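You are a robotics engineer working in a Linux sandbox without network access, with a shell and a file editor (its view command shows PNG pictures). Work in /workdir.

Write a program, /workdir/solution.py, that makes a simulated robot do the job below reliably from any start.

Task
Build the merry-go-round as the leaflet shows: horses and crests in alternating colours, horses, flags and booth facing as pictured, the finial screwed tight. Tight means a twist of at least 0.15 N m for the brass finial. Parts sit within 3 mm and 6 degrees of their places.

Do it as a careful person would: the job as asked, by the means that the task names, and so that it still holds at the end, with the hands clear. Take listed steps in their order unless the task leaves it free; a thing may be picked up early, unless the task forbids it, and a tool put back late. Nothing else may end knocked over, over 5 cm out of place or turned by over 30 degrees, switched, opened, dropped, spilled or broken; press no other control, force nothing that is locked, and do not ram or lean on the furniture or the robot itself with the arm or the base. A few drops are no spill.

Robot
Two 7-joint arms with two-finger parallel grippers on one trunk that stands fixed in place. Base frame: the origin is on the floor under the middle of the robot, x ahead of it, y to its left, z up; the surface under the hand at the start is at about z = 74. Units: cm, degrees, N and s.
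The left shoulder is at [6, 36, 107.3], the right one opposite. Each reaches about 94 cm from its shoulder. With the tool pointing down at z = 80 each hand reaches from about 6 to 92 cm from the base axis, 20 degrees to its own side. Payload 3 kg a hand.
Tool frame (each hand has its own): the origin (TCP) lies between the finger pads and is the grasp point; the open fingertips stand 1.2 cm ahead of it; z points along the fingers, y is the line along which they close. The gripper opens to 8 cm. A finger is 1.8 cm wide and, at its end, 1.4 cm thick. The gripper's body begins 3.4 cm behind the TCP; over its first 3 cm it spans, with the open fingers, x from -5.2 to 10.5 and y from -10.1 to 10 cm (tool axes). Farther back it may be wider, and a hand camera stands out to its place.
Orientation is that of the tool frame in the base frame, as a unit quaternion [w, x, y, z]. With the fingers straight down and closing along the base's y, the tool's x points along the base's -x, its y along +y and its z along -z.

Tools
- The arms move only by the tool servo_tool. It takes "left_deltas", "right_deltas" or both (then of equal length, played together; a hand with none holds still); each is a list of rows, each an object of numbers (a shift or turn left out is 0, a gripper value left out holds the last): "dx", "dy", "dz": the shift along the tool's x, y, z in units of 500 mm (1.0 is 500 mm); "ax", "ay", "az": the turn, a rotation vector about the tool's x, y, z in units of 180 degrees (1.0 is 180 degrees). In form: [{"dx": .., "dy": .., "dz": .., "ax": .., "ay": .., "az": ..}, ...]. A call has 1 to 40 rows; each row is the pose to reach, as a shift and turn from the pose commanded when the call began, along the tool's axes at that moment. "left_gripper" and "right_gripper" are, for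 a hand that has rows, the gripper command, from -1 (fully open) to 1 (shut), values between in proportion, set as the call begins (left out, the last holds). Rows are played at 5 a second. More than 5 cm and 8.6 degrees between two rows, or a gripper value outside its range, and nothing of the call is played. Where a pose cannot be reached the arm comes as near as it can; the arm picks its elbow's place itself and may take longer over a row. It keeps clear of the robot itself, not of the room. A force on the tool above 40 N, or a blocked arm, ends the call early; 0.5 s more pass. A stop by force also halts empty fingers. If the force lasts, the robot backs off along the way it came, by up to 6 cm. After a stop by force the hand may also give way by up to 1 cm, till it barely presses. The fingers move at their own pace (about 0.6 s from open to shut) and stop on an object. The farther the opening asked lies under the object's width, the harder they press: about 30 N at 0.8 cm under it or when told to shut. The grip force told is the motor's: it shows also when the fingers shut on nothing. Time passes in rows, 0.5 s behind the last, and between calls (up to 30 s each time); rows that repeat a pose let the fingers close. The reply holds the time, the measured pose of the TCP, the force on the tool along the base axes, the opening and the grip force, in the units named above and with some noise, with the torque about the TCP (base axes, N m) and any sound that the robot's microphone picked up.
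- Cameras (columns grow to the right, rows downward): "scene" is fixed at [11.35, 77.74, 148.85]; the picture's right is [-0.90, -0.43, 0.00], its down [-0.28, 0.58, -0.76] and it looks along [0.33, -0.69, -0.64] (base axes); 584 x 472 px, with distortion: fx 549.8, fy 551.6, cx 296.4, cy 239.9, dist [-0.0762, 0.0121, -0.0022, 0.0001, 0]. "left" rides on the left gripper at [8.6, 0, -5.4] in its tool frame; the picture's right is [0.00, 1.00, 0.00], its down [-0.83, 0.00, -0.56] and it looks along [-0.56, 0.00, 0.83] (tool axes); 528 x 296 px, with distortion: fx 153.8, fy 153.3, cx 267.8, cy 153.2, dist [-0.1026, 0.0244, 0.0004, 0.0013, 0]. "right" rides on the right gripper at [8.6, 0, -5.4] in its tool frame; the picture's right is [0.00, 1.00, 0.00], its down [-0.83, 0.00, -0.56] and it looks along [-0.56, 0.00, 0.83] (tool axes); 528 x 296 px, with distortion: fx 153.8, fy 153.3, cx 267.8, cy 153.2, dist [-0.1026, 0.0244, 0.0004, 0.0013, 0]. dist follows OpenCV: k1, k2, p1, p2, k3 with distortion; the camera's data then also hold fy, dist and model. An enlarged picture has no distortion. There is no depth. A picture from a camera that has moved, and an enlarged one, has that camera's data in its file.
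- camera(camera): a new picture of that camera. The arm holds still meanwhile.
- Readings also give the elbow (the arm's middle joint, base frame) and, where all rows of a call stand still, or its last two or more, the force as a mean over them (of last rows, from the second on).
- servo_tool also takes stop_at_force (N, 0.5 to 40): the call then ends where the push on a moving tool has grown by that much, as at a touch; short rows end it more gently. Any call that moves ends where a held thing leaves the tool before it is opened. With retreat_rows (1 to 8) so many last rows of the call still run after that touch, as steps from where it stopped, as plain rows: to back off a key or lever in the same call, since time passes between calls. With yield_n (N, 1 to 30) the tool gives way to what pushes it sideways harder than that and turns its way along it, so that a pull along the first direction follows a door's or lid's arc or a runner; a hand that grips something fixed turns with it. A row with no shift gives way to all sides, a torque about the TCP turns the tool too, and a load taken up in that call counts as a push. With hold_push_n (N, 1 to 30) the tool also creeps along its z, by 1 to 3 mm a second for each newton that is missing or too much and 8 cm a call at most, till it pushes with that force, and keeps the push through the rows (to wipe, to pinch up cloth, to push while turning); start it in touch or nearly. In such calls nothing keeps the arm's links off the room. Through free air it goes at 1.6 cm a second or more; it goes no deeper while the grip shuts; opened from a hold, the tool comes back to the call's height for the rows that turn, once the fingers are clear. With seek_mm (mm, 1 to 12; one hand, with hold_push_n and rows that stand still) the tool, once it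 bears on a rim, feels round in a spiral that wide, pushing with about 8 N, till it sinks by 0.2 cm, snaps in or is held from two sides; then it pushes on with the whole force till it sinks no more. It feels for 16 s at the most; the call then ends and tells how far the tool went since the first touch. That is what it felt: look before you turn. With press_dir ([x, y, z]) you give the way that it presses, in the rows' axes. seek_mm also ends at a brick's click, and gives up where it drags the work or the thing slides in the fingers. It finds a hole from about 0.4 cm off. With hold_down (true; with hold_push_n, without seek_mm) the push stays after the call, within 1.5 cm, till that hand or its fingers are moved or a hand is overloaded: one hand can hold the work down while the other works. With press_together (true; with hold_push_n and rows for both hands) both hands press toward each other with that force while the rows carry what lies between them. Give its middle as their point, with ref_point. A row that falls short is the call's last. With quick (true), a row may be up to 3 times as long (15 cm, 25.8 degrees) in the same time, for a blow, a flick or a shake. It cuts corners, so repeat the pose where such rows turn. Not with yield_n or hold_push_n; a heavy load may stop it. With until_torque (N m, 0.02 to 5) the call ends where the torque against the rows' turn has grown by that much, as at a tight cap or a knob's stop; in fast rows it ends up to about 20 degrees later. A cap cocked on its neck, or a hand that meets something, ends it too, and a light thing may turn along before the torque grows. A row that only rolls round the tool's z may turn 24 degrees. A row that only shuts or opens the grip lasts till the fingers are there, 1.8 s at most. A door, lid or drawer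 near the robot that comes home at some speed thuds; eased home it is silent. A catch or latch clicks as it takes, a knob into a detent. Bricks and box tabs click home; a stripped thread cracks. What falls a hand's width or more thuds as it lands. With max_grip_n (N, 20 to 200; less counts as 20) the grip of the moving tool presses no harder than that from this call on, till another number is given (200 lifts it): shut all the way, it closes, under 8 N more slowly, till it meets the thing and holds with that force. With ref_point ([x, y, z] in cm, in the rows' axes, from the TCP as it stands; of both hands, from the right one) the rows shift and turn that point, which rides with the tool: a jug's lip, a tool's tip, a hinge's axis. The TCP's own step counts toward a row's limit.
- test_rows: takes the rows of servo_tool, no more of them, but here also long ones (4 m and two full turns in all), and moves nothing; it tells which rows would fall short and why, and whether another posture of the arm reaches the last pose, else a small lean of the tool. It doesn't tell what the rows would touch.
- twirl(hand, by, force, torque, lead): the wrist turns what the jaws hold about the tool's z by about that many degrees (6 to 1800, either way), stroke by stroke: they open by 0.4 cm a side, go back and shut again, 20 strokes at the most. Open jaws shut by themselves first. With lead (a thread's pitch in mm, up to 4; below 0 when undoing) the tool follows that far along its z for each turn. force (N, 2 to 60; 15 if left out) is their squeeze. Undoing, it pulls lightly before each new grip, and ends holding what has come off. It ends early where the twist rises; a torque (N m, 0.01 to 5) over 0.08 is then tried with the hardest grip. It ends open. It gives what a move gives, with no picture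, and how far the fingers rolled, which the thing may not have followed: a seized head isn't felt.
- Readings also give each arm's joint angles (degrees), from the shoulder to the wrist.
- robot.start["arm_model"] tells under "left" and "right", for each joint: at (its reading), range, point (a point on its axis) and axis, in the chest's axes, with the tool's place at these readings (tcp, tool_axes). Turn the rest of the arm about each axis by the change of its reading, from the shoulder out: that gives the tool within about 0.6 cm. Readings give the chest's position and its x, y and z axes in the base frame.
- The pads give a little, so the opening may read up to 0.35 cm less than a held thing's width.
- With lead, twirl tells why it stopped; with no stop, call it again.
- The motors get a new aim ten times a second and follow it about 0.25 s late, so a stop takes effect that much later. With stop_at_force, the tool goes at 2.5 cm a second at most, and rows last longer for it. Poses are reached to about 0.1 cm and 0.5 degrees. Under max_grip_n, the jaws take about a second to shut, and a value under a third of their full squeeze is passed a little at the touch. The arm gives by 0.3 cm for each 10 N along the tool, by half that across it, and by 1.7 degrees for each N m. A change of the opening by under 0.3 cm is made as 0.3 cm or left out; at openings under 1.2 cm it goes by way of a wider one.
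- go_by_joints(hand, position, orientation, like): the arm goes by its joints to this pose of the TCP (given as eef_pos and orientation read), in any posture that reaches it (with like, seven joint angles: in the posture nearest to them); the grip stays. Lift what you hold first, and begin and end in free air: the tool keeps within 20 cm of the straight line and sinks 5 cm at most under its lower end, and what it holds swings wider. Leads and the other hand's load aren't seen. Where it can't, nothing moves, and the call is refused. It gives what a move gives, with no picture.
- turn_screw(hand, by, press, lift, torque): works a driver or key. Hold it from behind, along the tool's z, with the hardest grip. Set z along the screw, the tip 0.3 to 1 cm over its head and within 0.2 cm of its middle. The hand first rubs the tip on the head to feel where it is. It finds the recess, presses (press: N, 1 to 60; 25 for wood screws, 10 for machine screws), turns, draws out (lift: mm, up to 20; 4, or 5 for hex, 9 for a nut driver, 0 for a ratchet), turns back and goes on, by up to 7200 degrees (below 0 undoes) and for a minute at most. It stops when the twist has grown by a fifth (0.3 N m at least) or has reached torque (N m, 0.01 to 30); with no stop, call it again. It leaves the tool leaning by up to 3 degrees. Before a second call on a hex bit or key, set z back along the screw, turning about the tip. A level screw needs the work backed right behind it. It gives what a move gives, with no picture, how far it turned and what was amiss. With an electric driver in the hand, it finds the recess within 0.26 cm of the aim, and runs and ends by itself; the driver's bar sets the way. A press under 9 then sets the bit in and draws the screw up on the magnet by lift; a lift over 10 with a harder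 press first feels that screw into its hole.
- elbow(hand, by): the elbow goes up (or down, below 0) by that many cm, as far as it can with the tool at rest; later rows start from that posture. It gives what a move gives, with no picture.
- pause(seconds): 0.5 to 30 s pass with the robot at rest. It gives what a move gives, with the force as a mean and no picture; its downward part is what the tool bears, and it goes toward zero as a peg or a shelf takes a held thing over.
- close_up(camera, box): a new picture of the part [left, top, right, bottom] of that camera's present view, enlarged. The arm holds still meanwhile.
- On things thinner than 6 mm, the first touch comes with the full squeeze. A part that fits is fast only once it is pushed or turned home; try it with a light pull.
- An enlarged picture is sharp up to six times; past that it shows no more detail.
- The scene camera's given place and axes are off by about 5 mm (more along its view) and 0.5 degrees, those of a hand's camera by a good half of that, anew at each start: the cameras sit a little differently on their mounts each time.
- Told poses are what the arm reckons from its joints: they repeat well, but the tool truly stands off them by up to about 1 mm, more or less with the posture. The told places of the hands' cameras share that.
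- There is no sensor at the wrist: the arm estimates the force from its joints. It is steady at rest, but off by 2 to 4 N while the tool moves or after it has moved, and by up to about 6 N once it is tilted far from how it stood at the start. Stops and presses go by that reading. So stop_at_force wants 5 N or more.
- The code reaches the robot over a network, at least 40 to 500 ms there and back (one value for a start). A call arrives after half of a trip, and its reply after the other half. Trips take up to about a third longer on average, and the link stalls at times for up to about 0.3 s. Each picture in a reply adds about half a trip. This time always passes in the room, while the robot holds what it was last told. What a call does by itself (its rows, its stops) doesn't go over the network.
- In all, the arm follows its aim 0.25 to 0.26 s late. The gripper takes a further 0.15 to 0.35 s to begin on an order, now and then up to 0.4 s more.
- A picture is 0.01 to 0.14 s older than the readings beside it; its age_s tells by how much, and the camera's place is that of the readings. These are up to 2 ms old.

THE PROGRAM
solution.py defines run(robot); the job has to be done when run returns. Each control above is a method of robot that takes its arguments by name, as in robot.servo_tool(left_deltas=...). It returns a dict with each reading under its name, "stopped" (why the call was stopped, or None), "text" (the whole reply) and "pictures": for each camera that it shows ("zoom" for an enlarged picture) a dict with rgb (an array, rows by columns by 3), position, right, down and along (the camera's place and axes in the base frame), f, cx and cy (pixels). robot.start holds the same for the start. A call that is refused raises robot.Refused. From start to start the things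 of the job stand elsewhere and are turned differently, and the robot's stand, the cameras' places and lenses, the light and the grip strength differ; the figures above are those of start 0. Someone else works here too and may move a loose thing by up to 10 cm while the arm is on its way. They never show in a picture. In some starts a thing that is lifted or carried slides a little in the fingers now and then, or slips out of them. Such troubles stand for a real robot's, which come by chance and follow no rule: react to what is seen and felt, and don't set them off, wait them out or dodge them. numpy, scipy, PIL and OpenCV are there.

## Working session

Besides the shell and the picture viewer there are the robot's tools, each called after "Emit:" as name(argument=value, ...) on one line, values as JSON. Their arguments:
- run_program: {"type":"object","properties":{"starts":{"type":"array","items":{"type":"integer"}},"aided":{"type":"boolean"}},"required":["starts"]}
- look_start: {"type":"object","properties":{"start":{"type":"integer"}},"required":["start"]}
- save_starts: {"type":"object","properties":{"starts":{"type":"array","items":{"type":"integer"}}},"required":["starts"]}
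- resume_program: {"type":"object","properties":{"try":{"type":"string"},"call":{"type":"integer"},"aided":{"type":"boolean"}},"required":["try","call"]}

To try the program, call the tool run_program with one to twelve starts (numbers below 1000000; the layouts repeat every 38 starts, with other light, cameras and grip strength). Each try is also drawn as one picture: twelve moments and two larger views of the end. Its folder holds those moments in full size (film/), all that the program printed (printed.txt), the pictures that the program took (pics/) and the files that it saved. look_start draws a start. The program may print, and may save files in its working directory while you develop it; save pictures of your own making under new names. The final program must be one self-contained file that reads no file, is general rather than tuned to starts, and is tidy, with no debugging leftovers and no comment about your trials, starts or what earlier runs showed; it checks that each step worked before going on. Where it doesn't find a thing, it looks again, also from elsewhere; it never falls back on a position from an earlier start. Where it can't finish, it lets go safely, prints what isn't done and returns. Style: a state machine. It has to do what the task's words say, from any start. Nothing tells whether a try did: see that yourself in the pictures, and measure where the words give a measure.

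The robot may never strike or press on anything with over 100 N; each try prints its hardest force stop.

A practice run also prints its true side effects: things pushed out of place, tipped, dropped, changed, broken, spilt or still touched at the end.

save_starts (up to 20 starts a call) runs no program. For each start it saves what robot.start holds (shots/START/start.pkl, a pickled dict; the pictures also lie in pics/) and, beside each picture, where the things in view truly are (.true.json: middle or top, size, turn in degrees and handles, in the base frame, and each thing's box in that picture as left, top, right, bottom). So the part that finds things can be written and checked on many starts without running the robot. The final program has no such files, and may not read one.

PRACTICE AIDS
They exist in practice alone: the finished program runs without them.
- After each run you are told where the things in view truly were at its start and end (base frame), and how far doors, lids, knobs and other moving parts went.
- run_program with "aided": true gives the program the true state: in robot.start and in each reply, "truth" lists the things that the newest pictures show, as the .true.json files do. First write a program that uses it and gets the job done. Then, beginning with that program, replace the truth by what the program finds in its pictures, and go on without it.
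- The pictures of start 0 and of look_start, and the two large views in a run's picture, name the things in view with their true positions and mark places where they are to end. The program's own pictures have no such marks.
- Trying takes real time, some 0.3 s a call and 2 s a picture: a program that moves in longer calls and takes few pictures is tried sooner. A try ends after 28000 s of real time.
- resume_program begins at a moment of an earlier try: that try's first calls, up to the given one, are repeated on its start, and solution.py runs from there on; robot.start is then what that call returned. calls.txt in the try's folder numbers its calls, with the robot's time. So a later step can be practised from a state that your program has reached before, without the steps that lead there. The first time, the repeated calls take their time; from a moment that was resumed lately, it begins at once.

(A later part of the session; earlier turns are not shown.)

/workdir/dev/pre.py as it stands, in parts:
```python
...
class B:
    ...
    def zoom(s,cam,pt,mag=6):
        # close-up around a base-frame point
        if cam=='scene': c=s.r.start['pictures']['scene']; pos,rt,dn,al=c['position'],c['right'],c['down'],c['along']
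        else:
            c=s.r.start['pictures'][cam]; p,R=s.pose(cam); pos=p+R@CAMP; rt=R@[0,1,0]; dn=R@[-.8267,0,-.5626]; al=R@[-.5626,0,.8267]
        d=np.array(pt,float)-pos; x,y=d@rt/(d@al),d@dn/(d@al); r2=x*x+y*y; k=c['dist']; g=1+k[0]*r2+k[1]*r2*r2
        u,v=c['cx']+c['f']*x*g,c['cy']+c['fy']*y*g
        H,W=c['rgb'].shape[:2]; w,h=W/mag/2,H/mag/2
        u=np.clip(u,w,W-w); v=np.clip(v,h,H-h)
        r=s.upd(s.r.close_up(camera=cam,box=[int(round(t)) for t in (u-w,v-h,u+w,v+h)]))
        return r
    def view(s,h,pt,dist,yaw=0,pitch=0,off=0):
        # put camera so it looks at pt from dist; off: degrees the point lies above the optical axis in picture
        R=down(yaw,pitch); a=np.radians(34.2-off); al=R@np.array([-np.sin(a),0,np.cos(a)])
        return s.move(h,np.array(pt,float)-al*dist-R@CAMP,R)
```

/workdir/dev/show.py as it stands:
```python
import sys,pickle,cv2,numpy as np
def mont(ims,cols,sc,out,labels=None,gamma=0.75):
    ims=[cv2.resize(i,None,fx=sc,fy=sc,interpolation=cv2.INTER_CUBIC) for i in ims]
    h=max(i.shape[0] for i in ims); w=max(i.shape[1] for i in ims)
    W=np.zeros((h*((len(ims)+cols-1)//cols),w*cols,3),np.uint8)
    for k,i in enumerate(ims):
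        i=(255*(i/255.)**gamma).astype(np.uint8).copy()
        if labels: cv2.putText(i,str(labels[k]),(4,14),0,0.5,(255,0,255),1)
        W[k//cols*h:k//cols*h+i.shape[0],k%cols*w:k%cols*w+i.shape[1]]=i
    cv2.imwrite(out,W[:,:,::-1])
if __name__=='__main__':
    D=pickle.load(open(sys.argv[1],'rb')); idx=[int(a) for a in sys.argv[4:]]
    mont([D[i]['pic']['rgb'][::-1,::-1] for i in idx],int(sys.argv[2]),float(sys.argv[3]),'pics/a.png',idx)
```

View /workdir/pics/a.png

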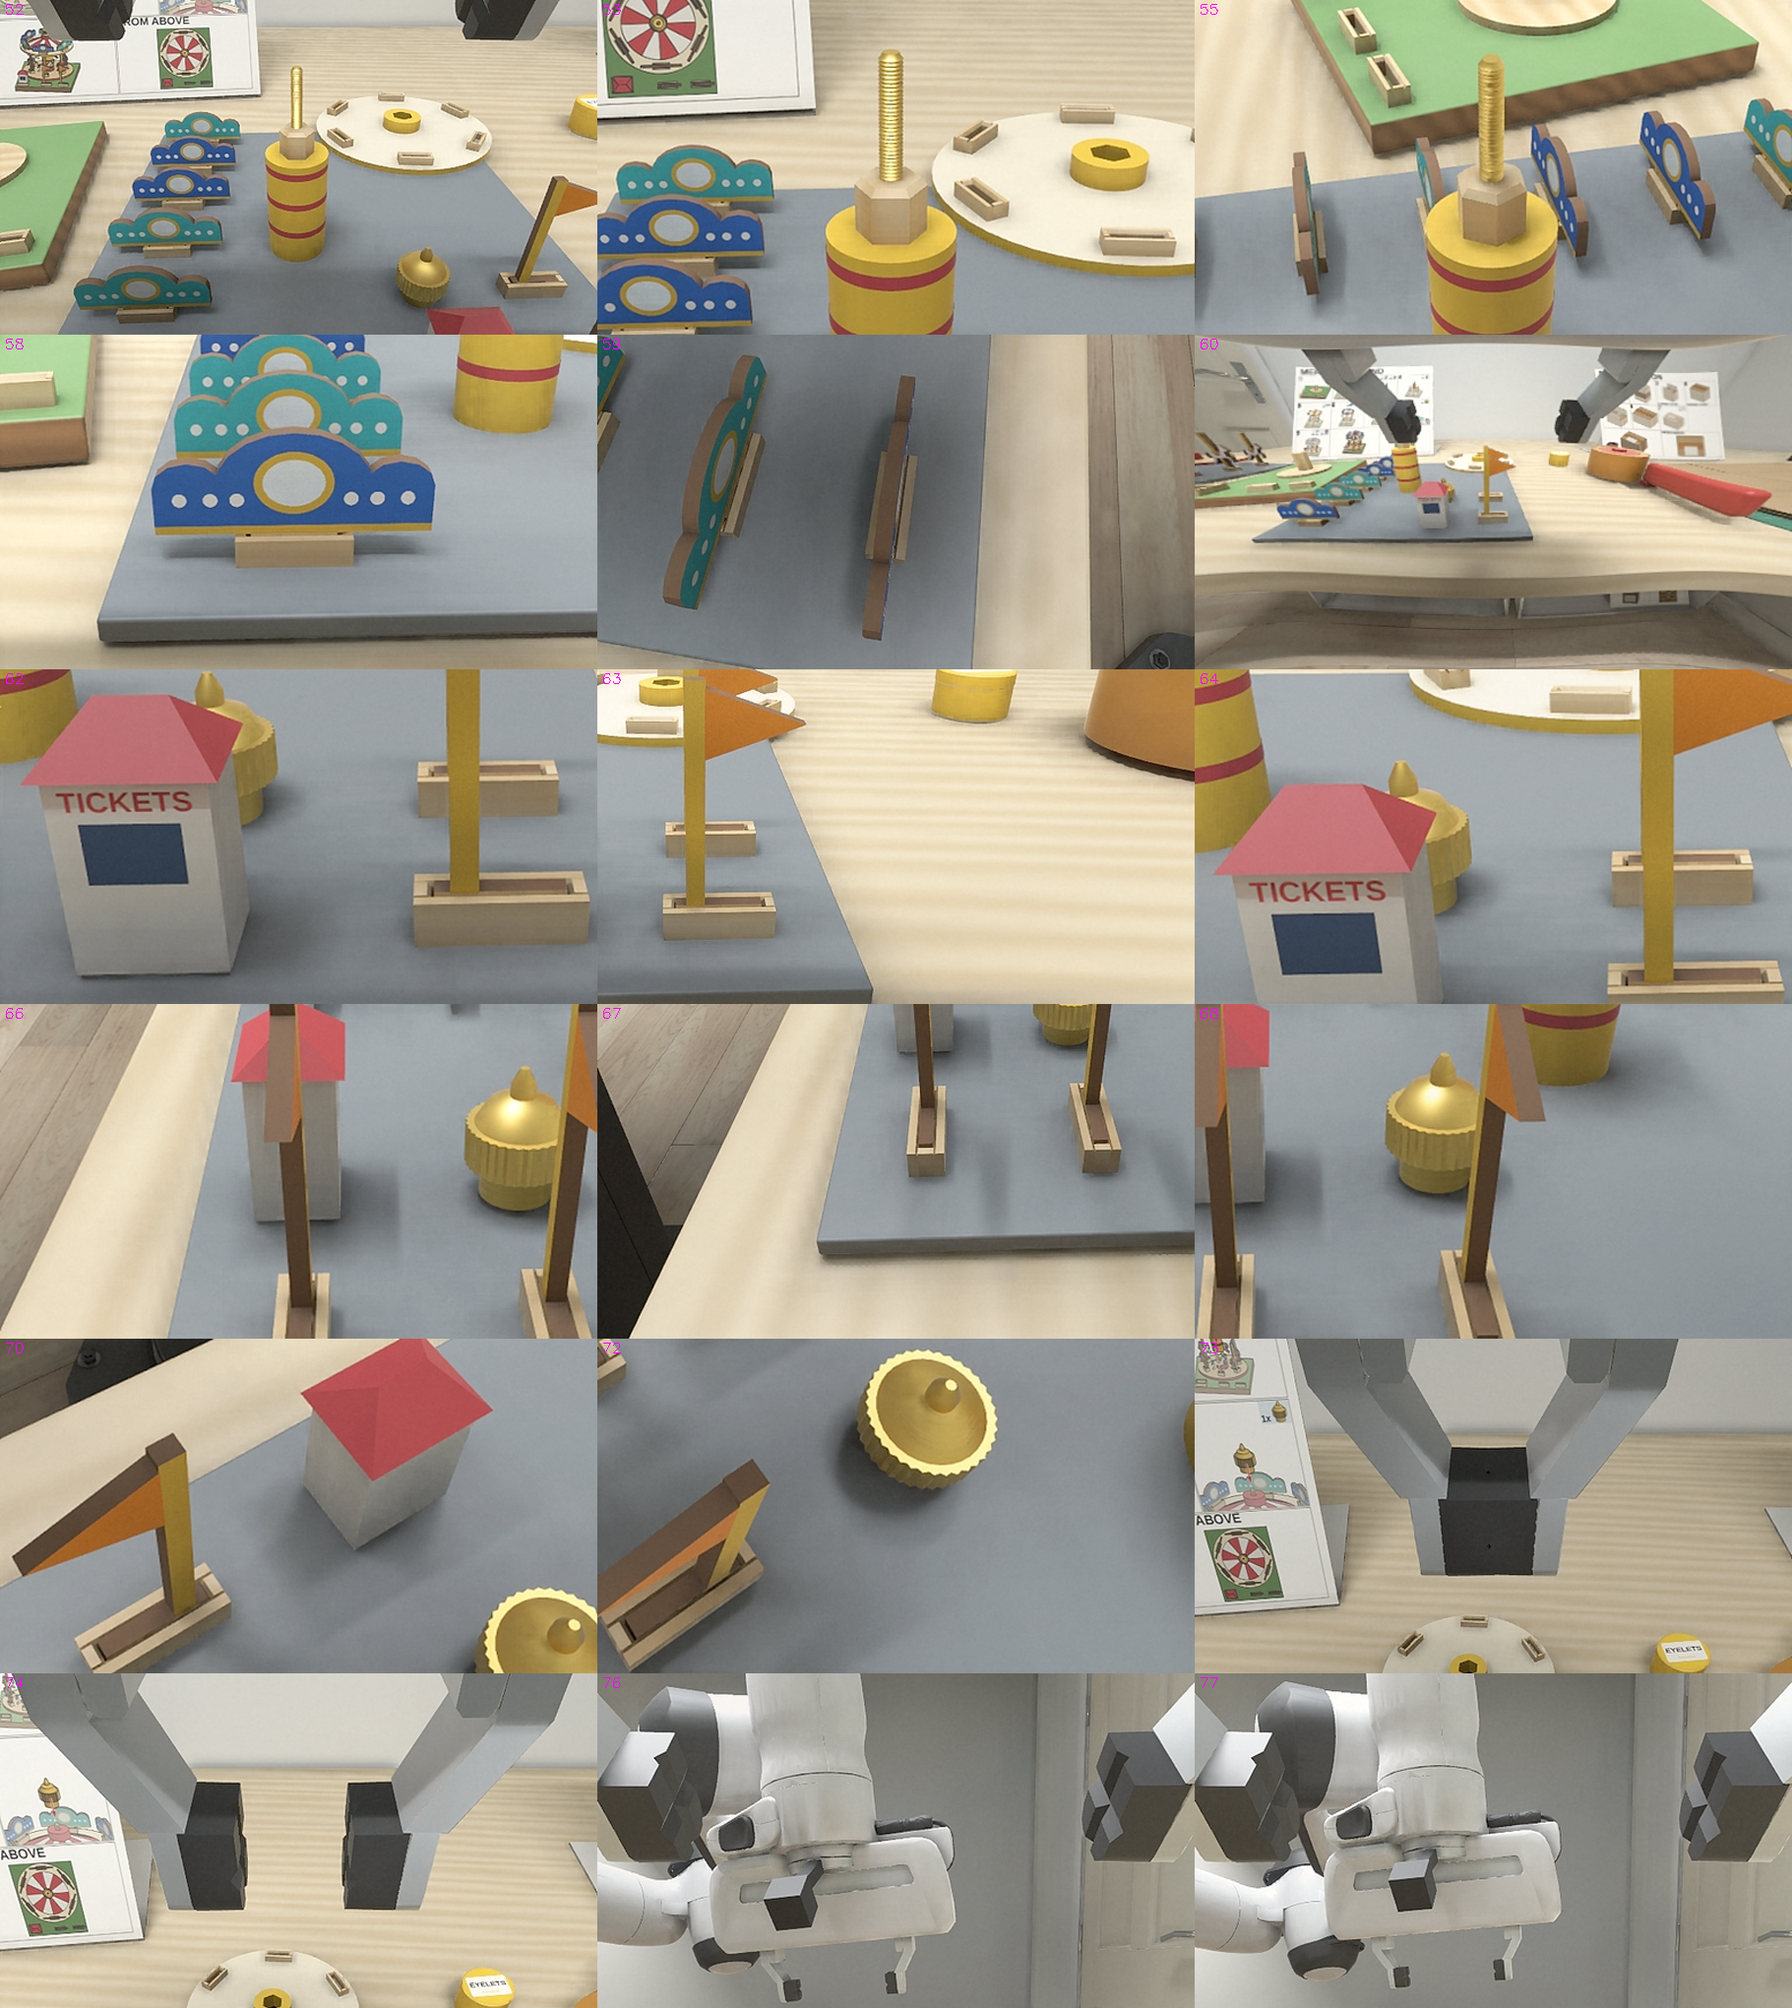

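```bash
cd /workdir; mkdir -p src; cat > src/00_head.py <<'E'
"""Builds the toy merry-go-round of the leaflet with two arms and their hand cameras.

Lengths are in cm and angles in degrees. A pose is a 4 x 4 matrix; a part's frame has its origin
in the middle of its underside, with z up and x to the right as one looks at its front.
"""
import cv2
import numpy as np
from scipy.ndimage import gaussian_filter1d
from scipy.spatial import Delaunay
from scipy.spatial.transform import Rotation

E
cat > src/10_geo.py <<'E'

# ---------------------------------------------------------------- poses

def shift(x=0.0, y=0.0, z=0.0):
    pose = np.eye(4)
    pose[:3, 3] = x, y, z
    return pose


def turn(x=0.0, y=0.0, z=0.0):
    """The turn by a rotation vector in degrees."""
    pose = np.eye(4)
    pose[:3, :3] = cv2.Rodrigues(np.radians([x, y, z], dtype=float))[0]
    return pose


def twist(six):
    return shift(*six[:3]) @ turn(*six[3:])


def untwist(pose):
    return np.r_[pose[:3, 3], Rotation.from_matrix(pose[:3, :3]).as_rotvec(degrees=True)]


def inv(pose):
    return np.linalg.inv(pose)


def carry(pose, points):
    return np.asarray(points, float) @ pose[:3, :3].T + pose[:3, 3]


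def standing(x, y, z, yaw=0.0):
    return shift(x, y, z) @ turn(z=yaw)


def yaw_of(pose):
    return float(np.degrees(np.arctan2(pose[1, 0], pose[0, 0])))


def tilt_of(pose):
    return float(np.degrees(np.arccos(np.clip(pose[2, 2], -1, 1))))


def wrap(angle, period=360.0):
    return (angle + period / 2) % period - period / 2


def norm(vector):
    return float(np.linalg.norm(vector))


def unit(vectors):
    return vectors / np.maximum(np.linalg.norm(vectors, axis=-1, keepdims=True), 1e-12)


# ---------------------------------------------------------------- shapes

class Shape:
    """Triangles that hide what is behind them, and edges that may show in a picture.

    An edge has two ends, the normals of the two faces at it, and a weight for the case that both
    faces are seen; on the outline of the shape it always counts in full.
    """

    def __init__(self, triangles=(), ends=(), normals=(), crease=()):
        self.triangles = np.reshape(triangles, (-1, 3, 3)).astype(float)
        self.ends = np.reshape(ends, (-1, 2, 3)).astype(float)
        self.normals = np.reshape(normals, (-1, 2, 3)).astype(float)
        self.crease = np.array(crease, float)

    def __add__(self, other):
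        return Shape(*(np.concatenate([getattr(self, key), getattr(other, key)])
                       for key in ("triangles", "ends", "normals", "crease")))

    def at(self, pose):
        return Shape(carry(pose, self.triangles), carry(pose, self.ends),
                     self.normals @ pose[:3, :3].T, self.crease)

    def bare(self):
        """The same body without edges: it only hides."""
        return Shape(self.triangles)


def joined(shapes):
    return sum(shapes, Shape())


def ring(radius, count=48, start=0.0):
    angles = np.radians(start + np.arange(count) * 360 / count)
    return radius * np.c_[np.cos(angles), np.sin(angles)]


def hexagon(across_flats):
    """With corners on the y axis."""
    return ring(across_flats / np.sqrt(3), 6, 30)


def rectangle(x0, x1, y0, y1):
    return np.array([[x0, y0], [x1, y0], [x1, y1], [x0, y1]], float)


def centred(width, depth):
    return rectangle(-width / 2, width / 2, -depth / 2, depth / 2)


def filled(outline, z):
    corners = outline[Delaunay(outline, qhull_options="QJ").simplices]
    contour = outline.astype(np.float32)
    inside = [cv2.pointPolygonTest(contour, tuple(c.mean(0)), False) > 0 for c in corners]
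    corners = corners[inside]
    return np.concatenate([corners, np.full((len(corners), 3, 1), z)], axis=2)


def loft(*levels, crease=1.0):
    """A body through anticlockwise outlines at rising heights, given as (outline, z)."""
    rings = np.array([np.c_[outline, np.full(len(outline), z)] for outline, z in levels])
    after = np.roll(rings, -1, axis=1)
    sides = unit(np.cross(after[1:] - rings[:-1], rings[1:] - after[:-1]))
    up = np.broadcast_to([0.0, 0.0, 1.0], rings[:1].shape)
    bands = np.concatenate([-up, sides, up])
    ends = np.concatenate([np.stack([rings, after], 2), np.stack([rings[:-1], rings[1:]], 2)])
    normals = np.concatenate([np.stack([bands[:-1], bands[1:]], 2),
                              np.stack([np.roll(sides, 1, axis=1), sides], 2)]).reshape(-1, 2, 3)
    triangles = [np.stack([rings[:-1], after[:-1], after[1:]], 2).reshape(-1, 3, 3),
                 np.stack([rings[:-1], after[1:], rings[1:]], 2).reshape(-1, 3, 3),
                 filled(*levels[0]), filled(*levels[-1])]
    sharp = (normals[:, 0] * normals[:, 1]).sum(1) < 0.85
    return Shape(np.concatenate(triangles), ends, normals, sharp * crease)


def prism(outline, z0, z1, crease=1.0):
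    return loft((outline, z0), (outline, z1), crease=crease)


def lathe(*profile, count=48, crease=1.0):
    return loft(*((ring(radius, count), z) for radius, z in profile), crease=crease)


def painted(outline, z, closed=True):
    """A line drawn on a face that looks up."""
    points = np.c_[outline, np.full(len(outline), z)]
    ends = np.stack([points, np.roll(points, -1, axis=0)], 1)[:None if closed else -1]
    return Shape((), ends, np.broadcast_to([0.0, 0.0, 1.0], ends.shape), np.ones(len(ends)))


def cut_out(outline, thickness, *lines):
    """A flat upright piece with an outline in x and z, and lines painted on both its faces."""
    outline = np.array(outline, float)
    shape = prism(outline, -thickness / 2, thickness / 2)
    for line in lines:
        mark = painted(np.array(line, float), thickness / 2, closed=False)
        mirrored = Shape((), mark.ends * [1, 1, -1], -mark.normals, mark.crease)
        shape = shape + mark + mirrored
    return shape.at(turn(x=90))


def socket(length, width, height, wall, bevel):
    """Four walls round an opening of that length and width, bevelled on the inside."""
    def wall_piece(span, inner):
        section = np.array([[inner, 0], [inner + wall, 0], [inner + wall, height],
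                            [inner + bevel, height], [inner, height - bevel]])
        return prism(section, -span / 2, span / 2, crease=0.6).at(turn(x=90))

    side = wall_piece(length + 2 * wall, width / 2)
    end = wall_piece(width, length / 2)
    return side.at(turn(z=90)) + side.at(turn(z=-90)) + end + end.at(turn(z=180))

E
cat > src/20_fit.py <<'E'

# ---------------------------------------------------------------- pictures and edge fitting

class View:
    """A picture with its lens, the pose of the tool that carried it, and the camera's mount."""

    def __init__(self, picture, tool, mount):
        self.rgb = np.ascontiguousarray(picture["rgb"])
        self.tool, self.mount = tool, mount
        self.focal = np.array([picture["f"], picture.get("fy", picture["f"])], float)
        self.centre = np.array([picture["cx"], picture["cy"]], float) - PIXEL_MIDDLE
        self.dist = np.array(picture.get("dist", np.zeros(5)), float)
        self.size = np.array(self.rgb.shape[1::-1])
        self.log = np.log(cv2.GaussianBlur(self.rgb.astype(np.float32), (0, 0), 0.6) + 20)

    @property
    def camera(self):
        return self.tool @ self.mount

    def pixels(self, in_camera):
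        """Where points given in the camera's frame show."""
        flat = in_camera[..., :2] / np.maximum(in_camera[..., 2:], 1e-3)
        if self.dist.any():
            k1, k2, p1, p2, _ = self.dist
            x, y = flat[..., 0], flat[..., 1]
            r2 = np.minimum(x * x + y * y, 6.0)
            gain = 1 + k1 * r2 + k2 * r2 * r2
            flat = np.stack([x * gain + 2 * p1 * x * y + p2 * (r2 + 2 * x * x),
                             y * gain + 2 * p2 * x * y + p1 * (r2 + 2 * y * y)], -1)
        return flat * self.focal + self.centre

    def project(self, points):
        return self.pixels(carry(inv(self.camera), points))

    def covers(self, pixels, margin=2):
        return ((pixels >= margin) & (pixels <= self.size - 1 - margin)).all(-1)

    def on_level(self, pixels, z):
        """Where the rays through these pixels meet a height."""
        flat = ((np.reshape(pixels, (-1, 1, 2)) - self.centre) / self.focal).astype(float)
        flat = cv2.undistortPointsIter(flat, np.eye(3), self.dist, None, None, (3, 30, 1e-6))
        rays = np.c_[flat[:, 0], np.ones(len(flat))] @ self.camera[:3, :3].T
        return self.camera[:3, 3] + rays * (z - self.camera[2, 3]) / rays[:, 2:]

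    def sample(self, image, pixels):
        grid = np.asarray(pixels, np.float32).reshape(-1, pixels.shape[-2], 2)
        values = cv2.remap(image, grid, None, cv2.INTER_LINEAR, borderMode=cv2.BORDER_REPLICATE)
        return values.reshape(pixels.shape[:-1] + image.shape[2:])


PIXEL_MIDDLE = 0.5


def hidden(points, triangles):
    """Which points lie behind a triangle, all given in the camera's frame."""
    a, b, c = triangles[:, 0], triangles[:, 1], triangles[:, 2]
    planes = np.stack([np.cross(b, c), np.cross(c, a), np.cross(a, b)])
    volume = (a * planes[0]).sum(1)
    usable = np.abs(volume) > 1e-6
    planes = (planes[:, usable] / volume[usable, None]).astype(np.float32)
    distance = np.linalg.norm(points, axis=1, keepdims=True)
    nearer = (points * (1 - 0.06 / distance)).astype(np.float32)
    u, v, w = (nearer @ plane.T for plane in planes)
    return ((np.minimum(np.minimum(u, v), w) > -1e-6) & (u + v + w > 1)).any(1)


def edge_points(shape, pose, view, cover=None, spacing=4.0):
    """Spots along the edges that this view shows: edge numbers, shares along them, weights."""
    to_camera = inv(view.camera)
    local = to_camera @ pose
    ends = carry(local, shape.ends)
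    facing = (shape.normals @ local[:3, :3].T * unit(ends.mean(1))[:, None]).sum(2) < 0
    weight = np.where(facing.all(1), shape.crease, facing.any(1)) * (ends[..., 2] > 1).all(1)
    length = np.linalg.norm(np.diff(view.pixels(ends), axis=1)[:, 0], axis=1)
    counts = np.where((weight > 0) & (length > 1.5), np.clip(np.round(length / spacing), 1, 150), 0).astype(int)
    edge = np.repeat(np.arange(len(counts)), counts)
    share = (np.arange(len(edge)) - np.repeat(np.cumsum(counts) - counts, counts) + 0.5) / counts[edge]
    weight = weight[edge] * np.minimum(length[edge] / counts[edge] / spacing, 1)
    points = ends[edge, 0] + share[:, None] * (ends[edge, 1] - ends[edge, 0])
    keep = np.flatnonzero(view.covers(view.pixels(points), 3))
    triangles = carry(local, shape.triangles)
    if cover is not None:
        triangles = np.concatenate([triangles, carry(to_camera, cover.triangles)])
    if len(keep) and len(triangles):
        keep = keep[~hidden(points[keep], triangles)]
    return edge[keep], share[keep], weight[keep]


class Track:
    """The edge spots of a shape in one view, and how strong an edge runs at each side of them."""

    STEP = 0.5

    def __init__(self, shape, pose, view, cover, reach, spacing=4.0):
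        self.view = view
        self.edge, self.share, self.weight = edge_points(shape, pose, view, cover, spacing)
        ends = shape.ends[self.edge]
        self.points = ends[:, 0] + self.share[:, None] * (ends[:, 1] - ends[:, 0])
        self.pixels = view.project(carry(pose, self.points))
        along = unit(view.project(carry(pose, self.points + 0.01 * unit(ends[:, 1] - ends[:, 0]))) - self.pixels)
        self.normal = np.c_[-along[:, 1], along[:, 0]]
        self.offsets = np.arange(-np.ceil(reach) - 1, np.ceil(reach) + 1.01, self.STEP)
        self.strength = np.zeros((len(self.edge), len(self.offsets)), np.float32)
        if len(self.edge):
            line = self.pixels[:, None] + self.offsets[:, None] * self.normal[:, None]
            profile = sum(view.sample(view.log, line + side * along[:, None]) for side in (-1.5, 0, 1.5)) / 3
            slope = gaussian_filter1d(profile, 1.0, axis=1, order=1, mode="nearest") / self.STEP
            grey = slope.mean(2, keepdims=True)
            self.strength = np.sqrt(grey[..., 0] ** 2 + 3 * ((slope - grey) ** 2).sum(2))

    def moved(self, in_camera):
        """How far the spots go across their edges if they lie at these places."""
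        return ((self.view.pixels(in_camera) - self.pixels) * self.normal).sum(-1)

    def nearest_edges(self, expected, width):
        """For each spot the offset of a clear edge near the expected one, and its clearness."""
        g = self.strength
        peak = np.zeros(g.shape, bool)
        peak[:, 1:-1] = (g[:, 1:-1] > g[:, :-2]) & (g[:, 1:-1] >= g[:, 2:])
        clear = g * g / (g * g + FAINT_EDGE ** 2)
        merit = peak * clear * np.sqrt(g) / (1 + ((self.offsets - expected[:, None]) / width) ** 2)
        rows, best = np.arange(len(g)), np.clip(merit.argmax(1), 1, g.shape[1] - 2)
        low, top, high = g[rows, best - 1], g[rows, best], g[rows, best + 1]
        between = np.clip(0.5 * (low - high) / np.minimum(low - 2 * top + high, -1e-9), -0.5, 0.5)
        return self.offsets[best] + self.STEP * between, (peak * clear)[rows, best]


FAINT_EDGE = 0.025

E
cat > dev/lib.py <<'E'
import glob,pickle,sys,json
src=''.join(open(f).read() for f in sorted(glob.glob('/workdir/src/*.py')))
exec(compile(src,'lib','exec'))
np.set_printoptions(precision=3,suppress=True,linewidth=200)
sys.path.insert(0,'/workdir/dev')
from show import mont
A0=np.radians(34.2)
NOM=np.eye(4); NOM[:3,0]=[0,1,0]; NOM[:3,1]=[-np.cos(A0),0,-np.sin(A0)]; NOM[:3,2]=[-np.sin(A0),0,np.cos(A0)]; NOM[:3,3]=[8.6,0,-5.4]
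def campose(c):
    T=np.eye(4); M=np.c_[c['right'],c['down'],c['along']]; u,_,v=np.linalg.svd(M); T[:3,:3]=u@v; T[:3,3]=c['position']; return T
def mkview(d,mount=None,mode='tcp'):
    tool=campose(d['pic'])@inv(NOM)
    if mode=='tcp': tool[:3,3]=d['p']
    return View(d['pic'],tool,NOM if mount is None else mount)
def overlay(view,items,sc=2,cover=None,crop=None):
    im=cv2.resize(view.rgb,None,fx=sc,fy=sc,interpolation=cv2.INTER_CUBIC)
    im=(255*(im/255.)**0.8).astype(np.uint8)
    for shape,pose in items:
        e,s,w=edge_points(shape,pose,view,cover,3.0)
        P=shape.ends[e,0]+s[:,None]*(shape.ends[e,1]-shape.ends[e,0])
        for u in view.project(carry(pose,P)):
            x,y=np.round((u+0.5)*sc-0.5).astype(int); im[y:y+1,x:x+1]=(0,255,255); im[y:y+2,x:x+2]=(0,255,255) if sc>2 else im[y:y+2,x:x+2]
    return im
def rect(view,frame,x0,x1,y0,y1,ppc=60,grid=1.0,gamma=0.7):
    # rectified picture of the plane z=0 of frame; y up
    xs=np.arange(x0,x1,1/ppc); ys=np.arange(y1,y0,-1/ppc)
    P=np.stack(list(np.meshgrid(xs,ys))+[np.zeros((len(ys),len(xs)))],-1)
    uv=view.project(carry(frame,P)).astype(np.float32)
    im=cv2.remap(view.rgb,uv,None,cv2.INTER_CUBIC); im=(255*(im/255.)**gamma).astype(np.uint8)
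    if grid:
        for gx in np.arange(np.ceil(x0/grid)*grid,x1,grid):
            u=int(round((gx-x0)*ppc)); im[::4,min(u,im.shape[1]-1)]=(0,0,255); cv2.putText(im,'%g'%round(gx,2),(u+2,im.shape[0]-4),0,0.4,(0,0,255),1)
        for gy in np.arange(np.ceil(y0/grid)*grid,y1,grid):
            v=int(round((y1-gy)*ppc)); im[min(v,im.shape[0]-1),::4]=(0,0,255); cv2.putText(im,'%g'%round(gy,2),(2,v-2),0,0.4,(0,0,255),1)
    return im
def shapefit(views,build,par,free,hands,mounts,reaches=(8,5,3,2,2),prior=None,verbose=True):
    """build(par)->list of (shape,pose); par dict; free: dict name->sigma. mounts: dict hand->6vec (free if 'mount_'+hand in free)"""
    par=dict(par); par0=dict(par); names=list(free)
    def mt(p,h): return NOM@twist([p.get(f'm{h}{i}',mounts[h][i]) for i in range(6)])
    for reach in reaches:
        items=build(par); tr=[]
        for v,h in zip(views,hands):
            v.mount=mt(par,h)
            for k,(s,T) in enumerate(items):
                intool=isinstance(T,str)
                if intool: continue
                cov=joined([o.at(U) for j,(o,U) in enumerate(items) if j!=k]+[HAND_COVER(v)])
                t=Track(s,T,v,cov,reach+2)
                if len(t.edge): tr.append((t,k,h))
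        def offs(p):
            it=build(p); out=[]
            for t,k,h in tr:
                s,T=it[k]; e=s.ends[t.edge]; P=e[:,0]+t.share[:,None]*(e[:,1]-e[:,0])
                out.append(t.moved(carry(inv(t.view.tool@mt(p,h))@T,P)))
            return np.concatenate(out)
        J=np.stack([(offs({**par,n:par[n]+1e-3})-0)/1e-3 for n in names],1)
        sig=np.array([free[n] for n in names]); d0=np.array([par[n]-par0[n] for n in names]); d=np.zeros(len(names))
        W0=np.concatenate([t.weight for t,_,_ in tr]); cuts=np.cumsum([len(t.edge) for t,_,_ in tr])[:-1]
        for it in range(6):
            ex=J@d; wd=reach/2*(1-it/10)
            m=[t.nearest_edges(e,wd) for (t,_,_),e in zip(tr,np.split(ex,cuts))]
            o=np.concatenate([a for a,b in m]); c=np.concatenate([b for a,b in m])
            w=W0*c/(1+((o-ex)/(wd*0.6))**2)**2*0.3
            H=J.T@(J*w[:,None])+np.diag(1/sig**2)
            d=np.linalg.solve(H,J.T@(w*o)-d0/sig**2)
        for n,x in zip(names,d): par[n]+=x
        r=o-J@d
        if verbose: print('reach',reach,'n',len(o),'rms %.3f'%np.sqrt((w*r*r).sum()/w.sum()),'inl %.2f'%((W0*c*(abs(r)<1)).sum()/W0.sum()))
    sd=np.sqrt(np.diag(np.linalg.inv(H)))
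    if verbose: print('  '.join(f'{n}={par[n]:.3f}({s:.3f})' for n,s in zip(names,sd)))
    for v,h in zip(views,hands): v.mount=mt(par,h)
    return par
def HAND_COVER(v,gap=8.0):
    f=prism(rectangle(-1.0,1.0,gap/2-0.05,gap/2+1.5),-1.0,1.2)+loft((rectangle(-1.1,1.1,gap/2+1.2,gap/2+2.8),-3.4),(rectangle(-1,1,gap/2+0.4,gap/2+1.6),-0.9))
    return (f+f.at(turn(z=180))+prism(centred(6.4,20),-9,-3.4)).at(v.tool).bare()
E
cat > dev/m1.py <<'E'
from lib import *
D=pickle.load(open('data/d7.pkl','rb'))
P=standing(60.8,2.0,74,-77)
ims=[rect(mkview(D[0]),P@shift(z=1.5),-10,10,-12.5,9.5,40),rect(mkview(D[2]),P@shift(z=2.3),-9,-3,-12,-6.5,150,0.5),rect(mkview(D[3]),P@shift(z=2.3),-1.5,8.5,-12,-7,100,0.5),rect(mkview(D[1]),P@shift(z=5.8),-3,3,-3,3,130,0.5)]
mont(ims,2,1,'pics/a.png',gamma=1)
E
PYTHONPATH=dev python3 dev/m1.py
```

```text
Traceback (most recent call last):
  File "/workdir/dev/m1.py", line 1, in <module>
    from lib import *
  File "/workdir/dev/lib.py", line 3, in <module>
    exec(compile(src,'lib','exec'))
    ~~~~^^^^^^^^^^^^^^^^^^^^^^^^^^^
  File "lib", line 6, in <module>
    from show import mont
    ^^^^^^^^^^
ModuleNotFoundError: No module named 'cv2'
```

View /workdir/pics/a.png

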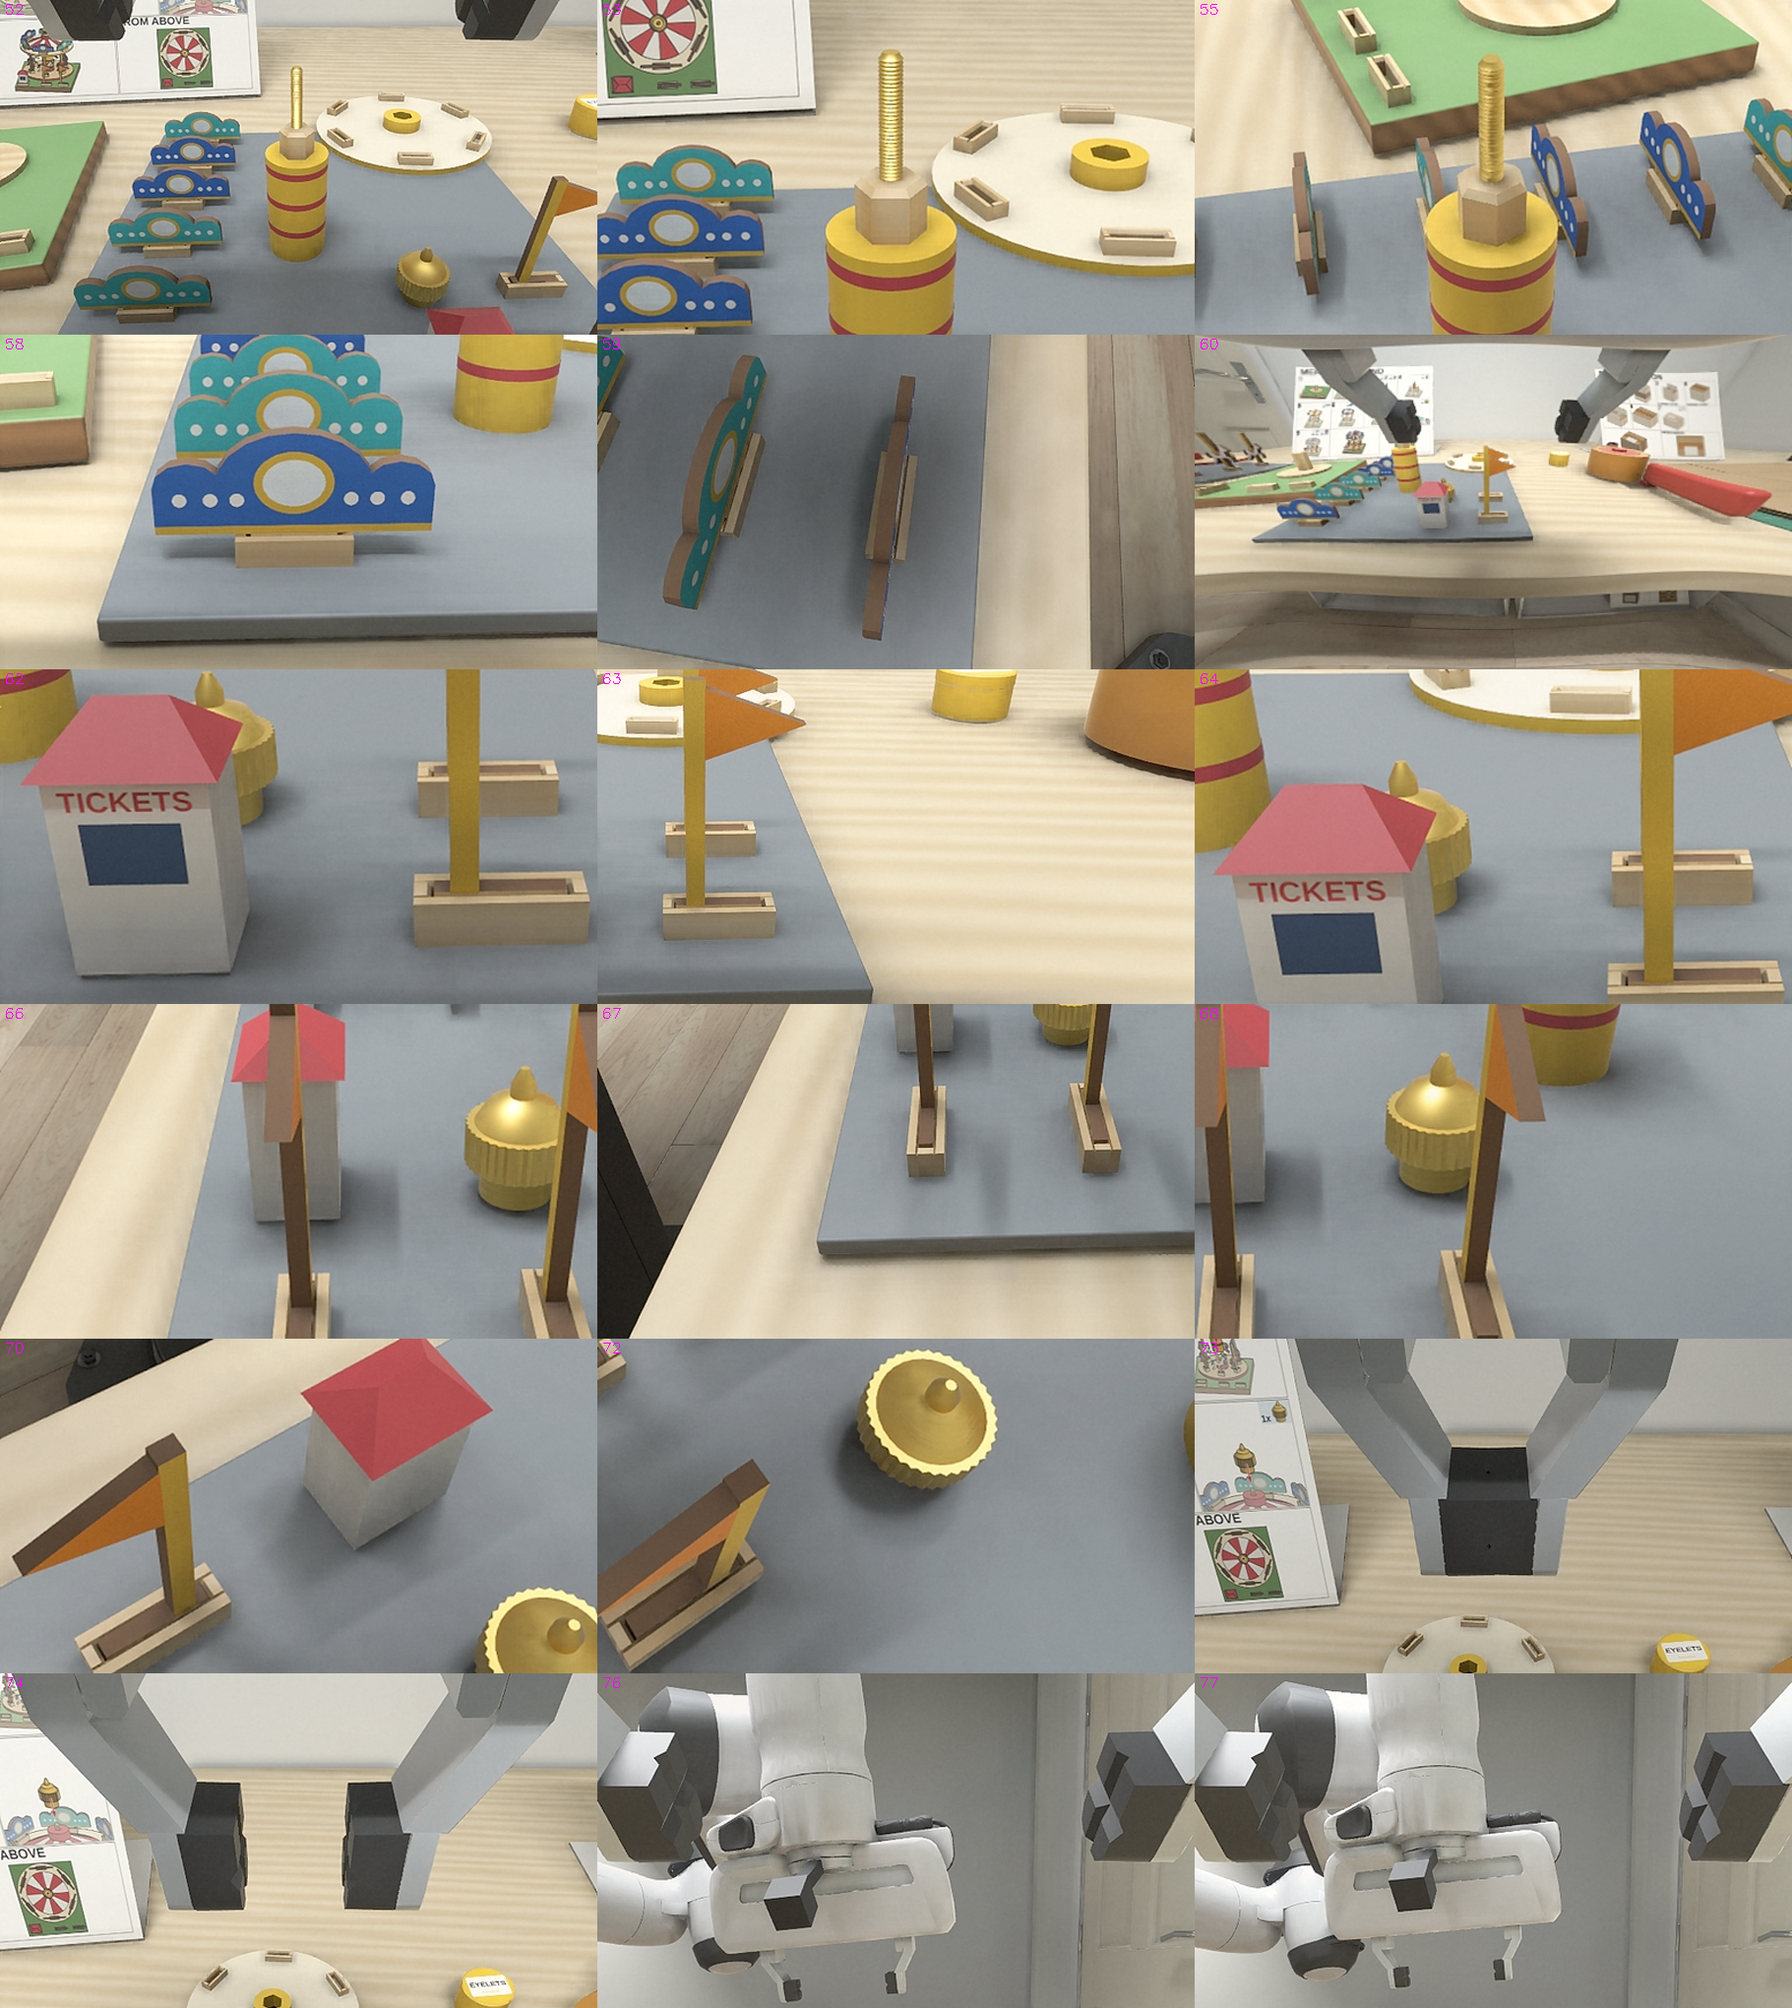

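```bash
cd /workdir; rm pics/a.png; python3 dev/m1.py && ls pics/a.png
```

```text
pics/a.png
```

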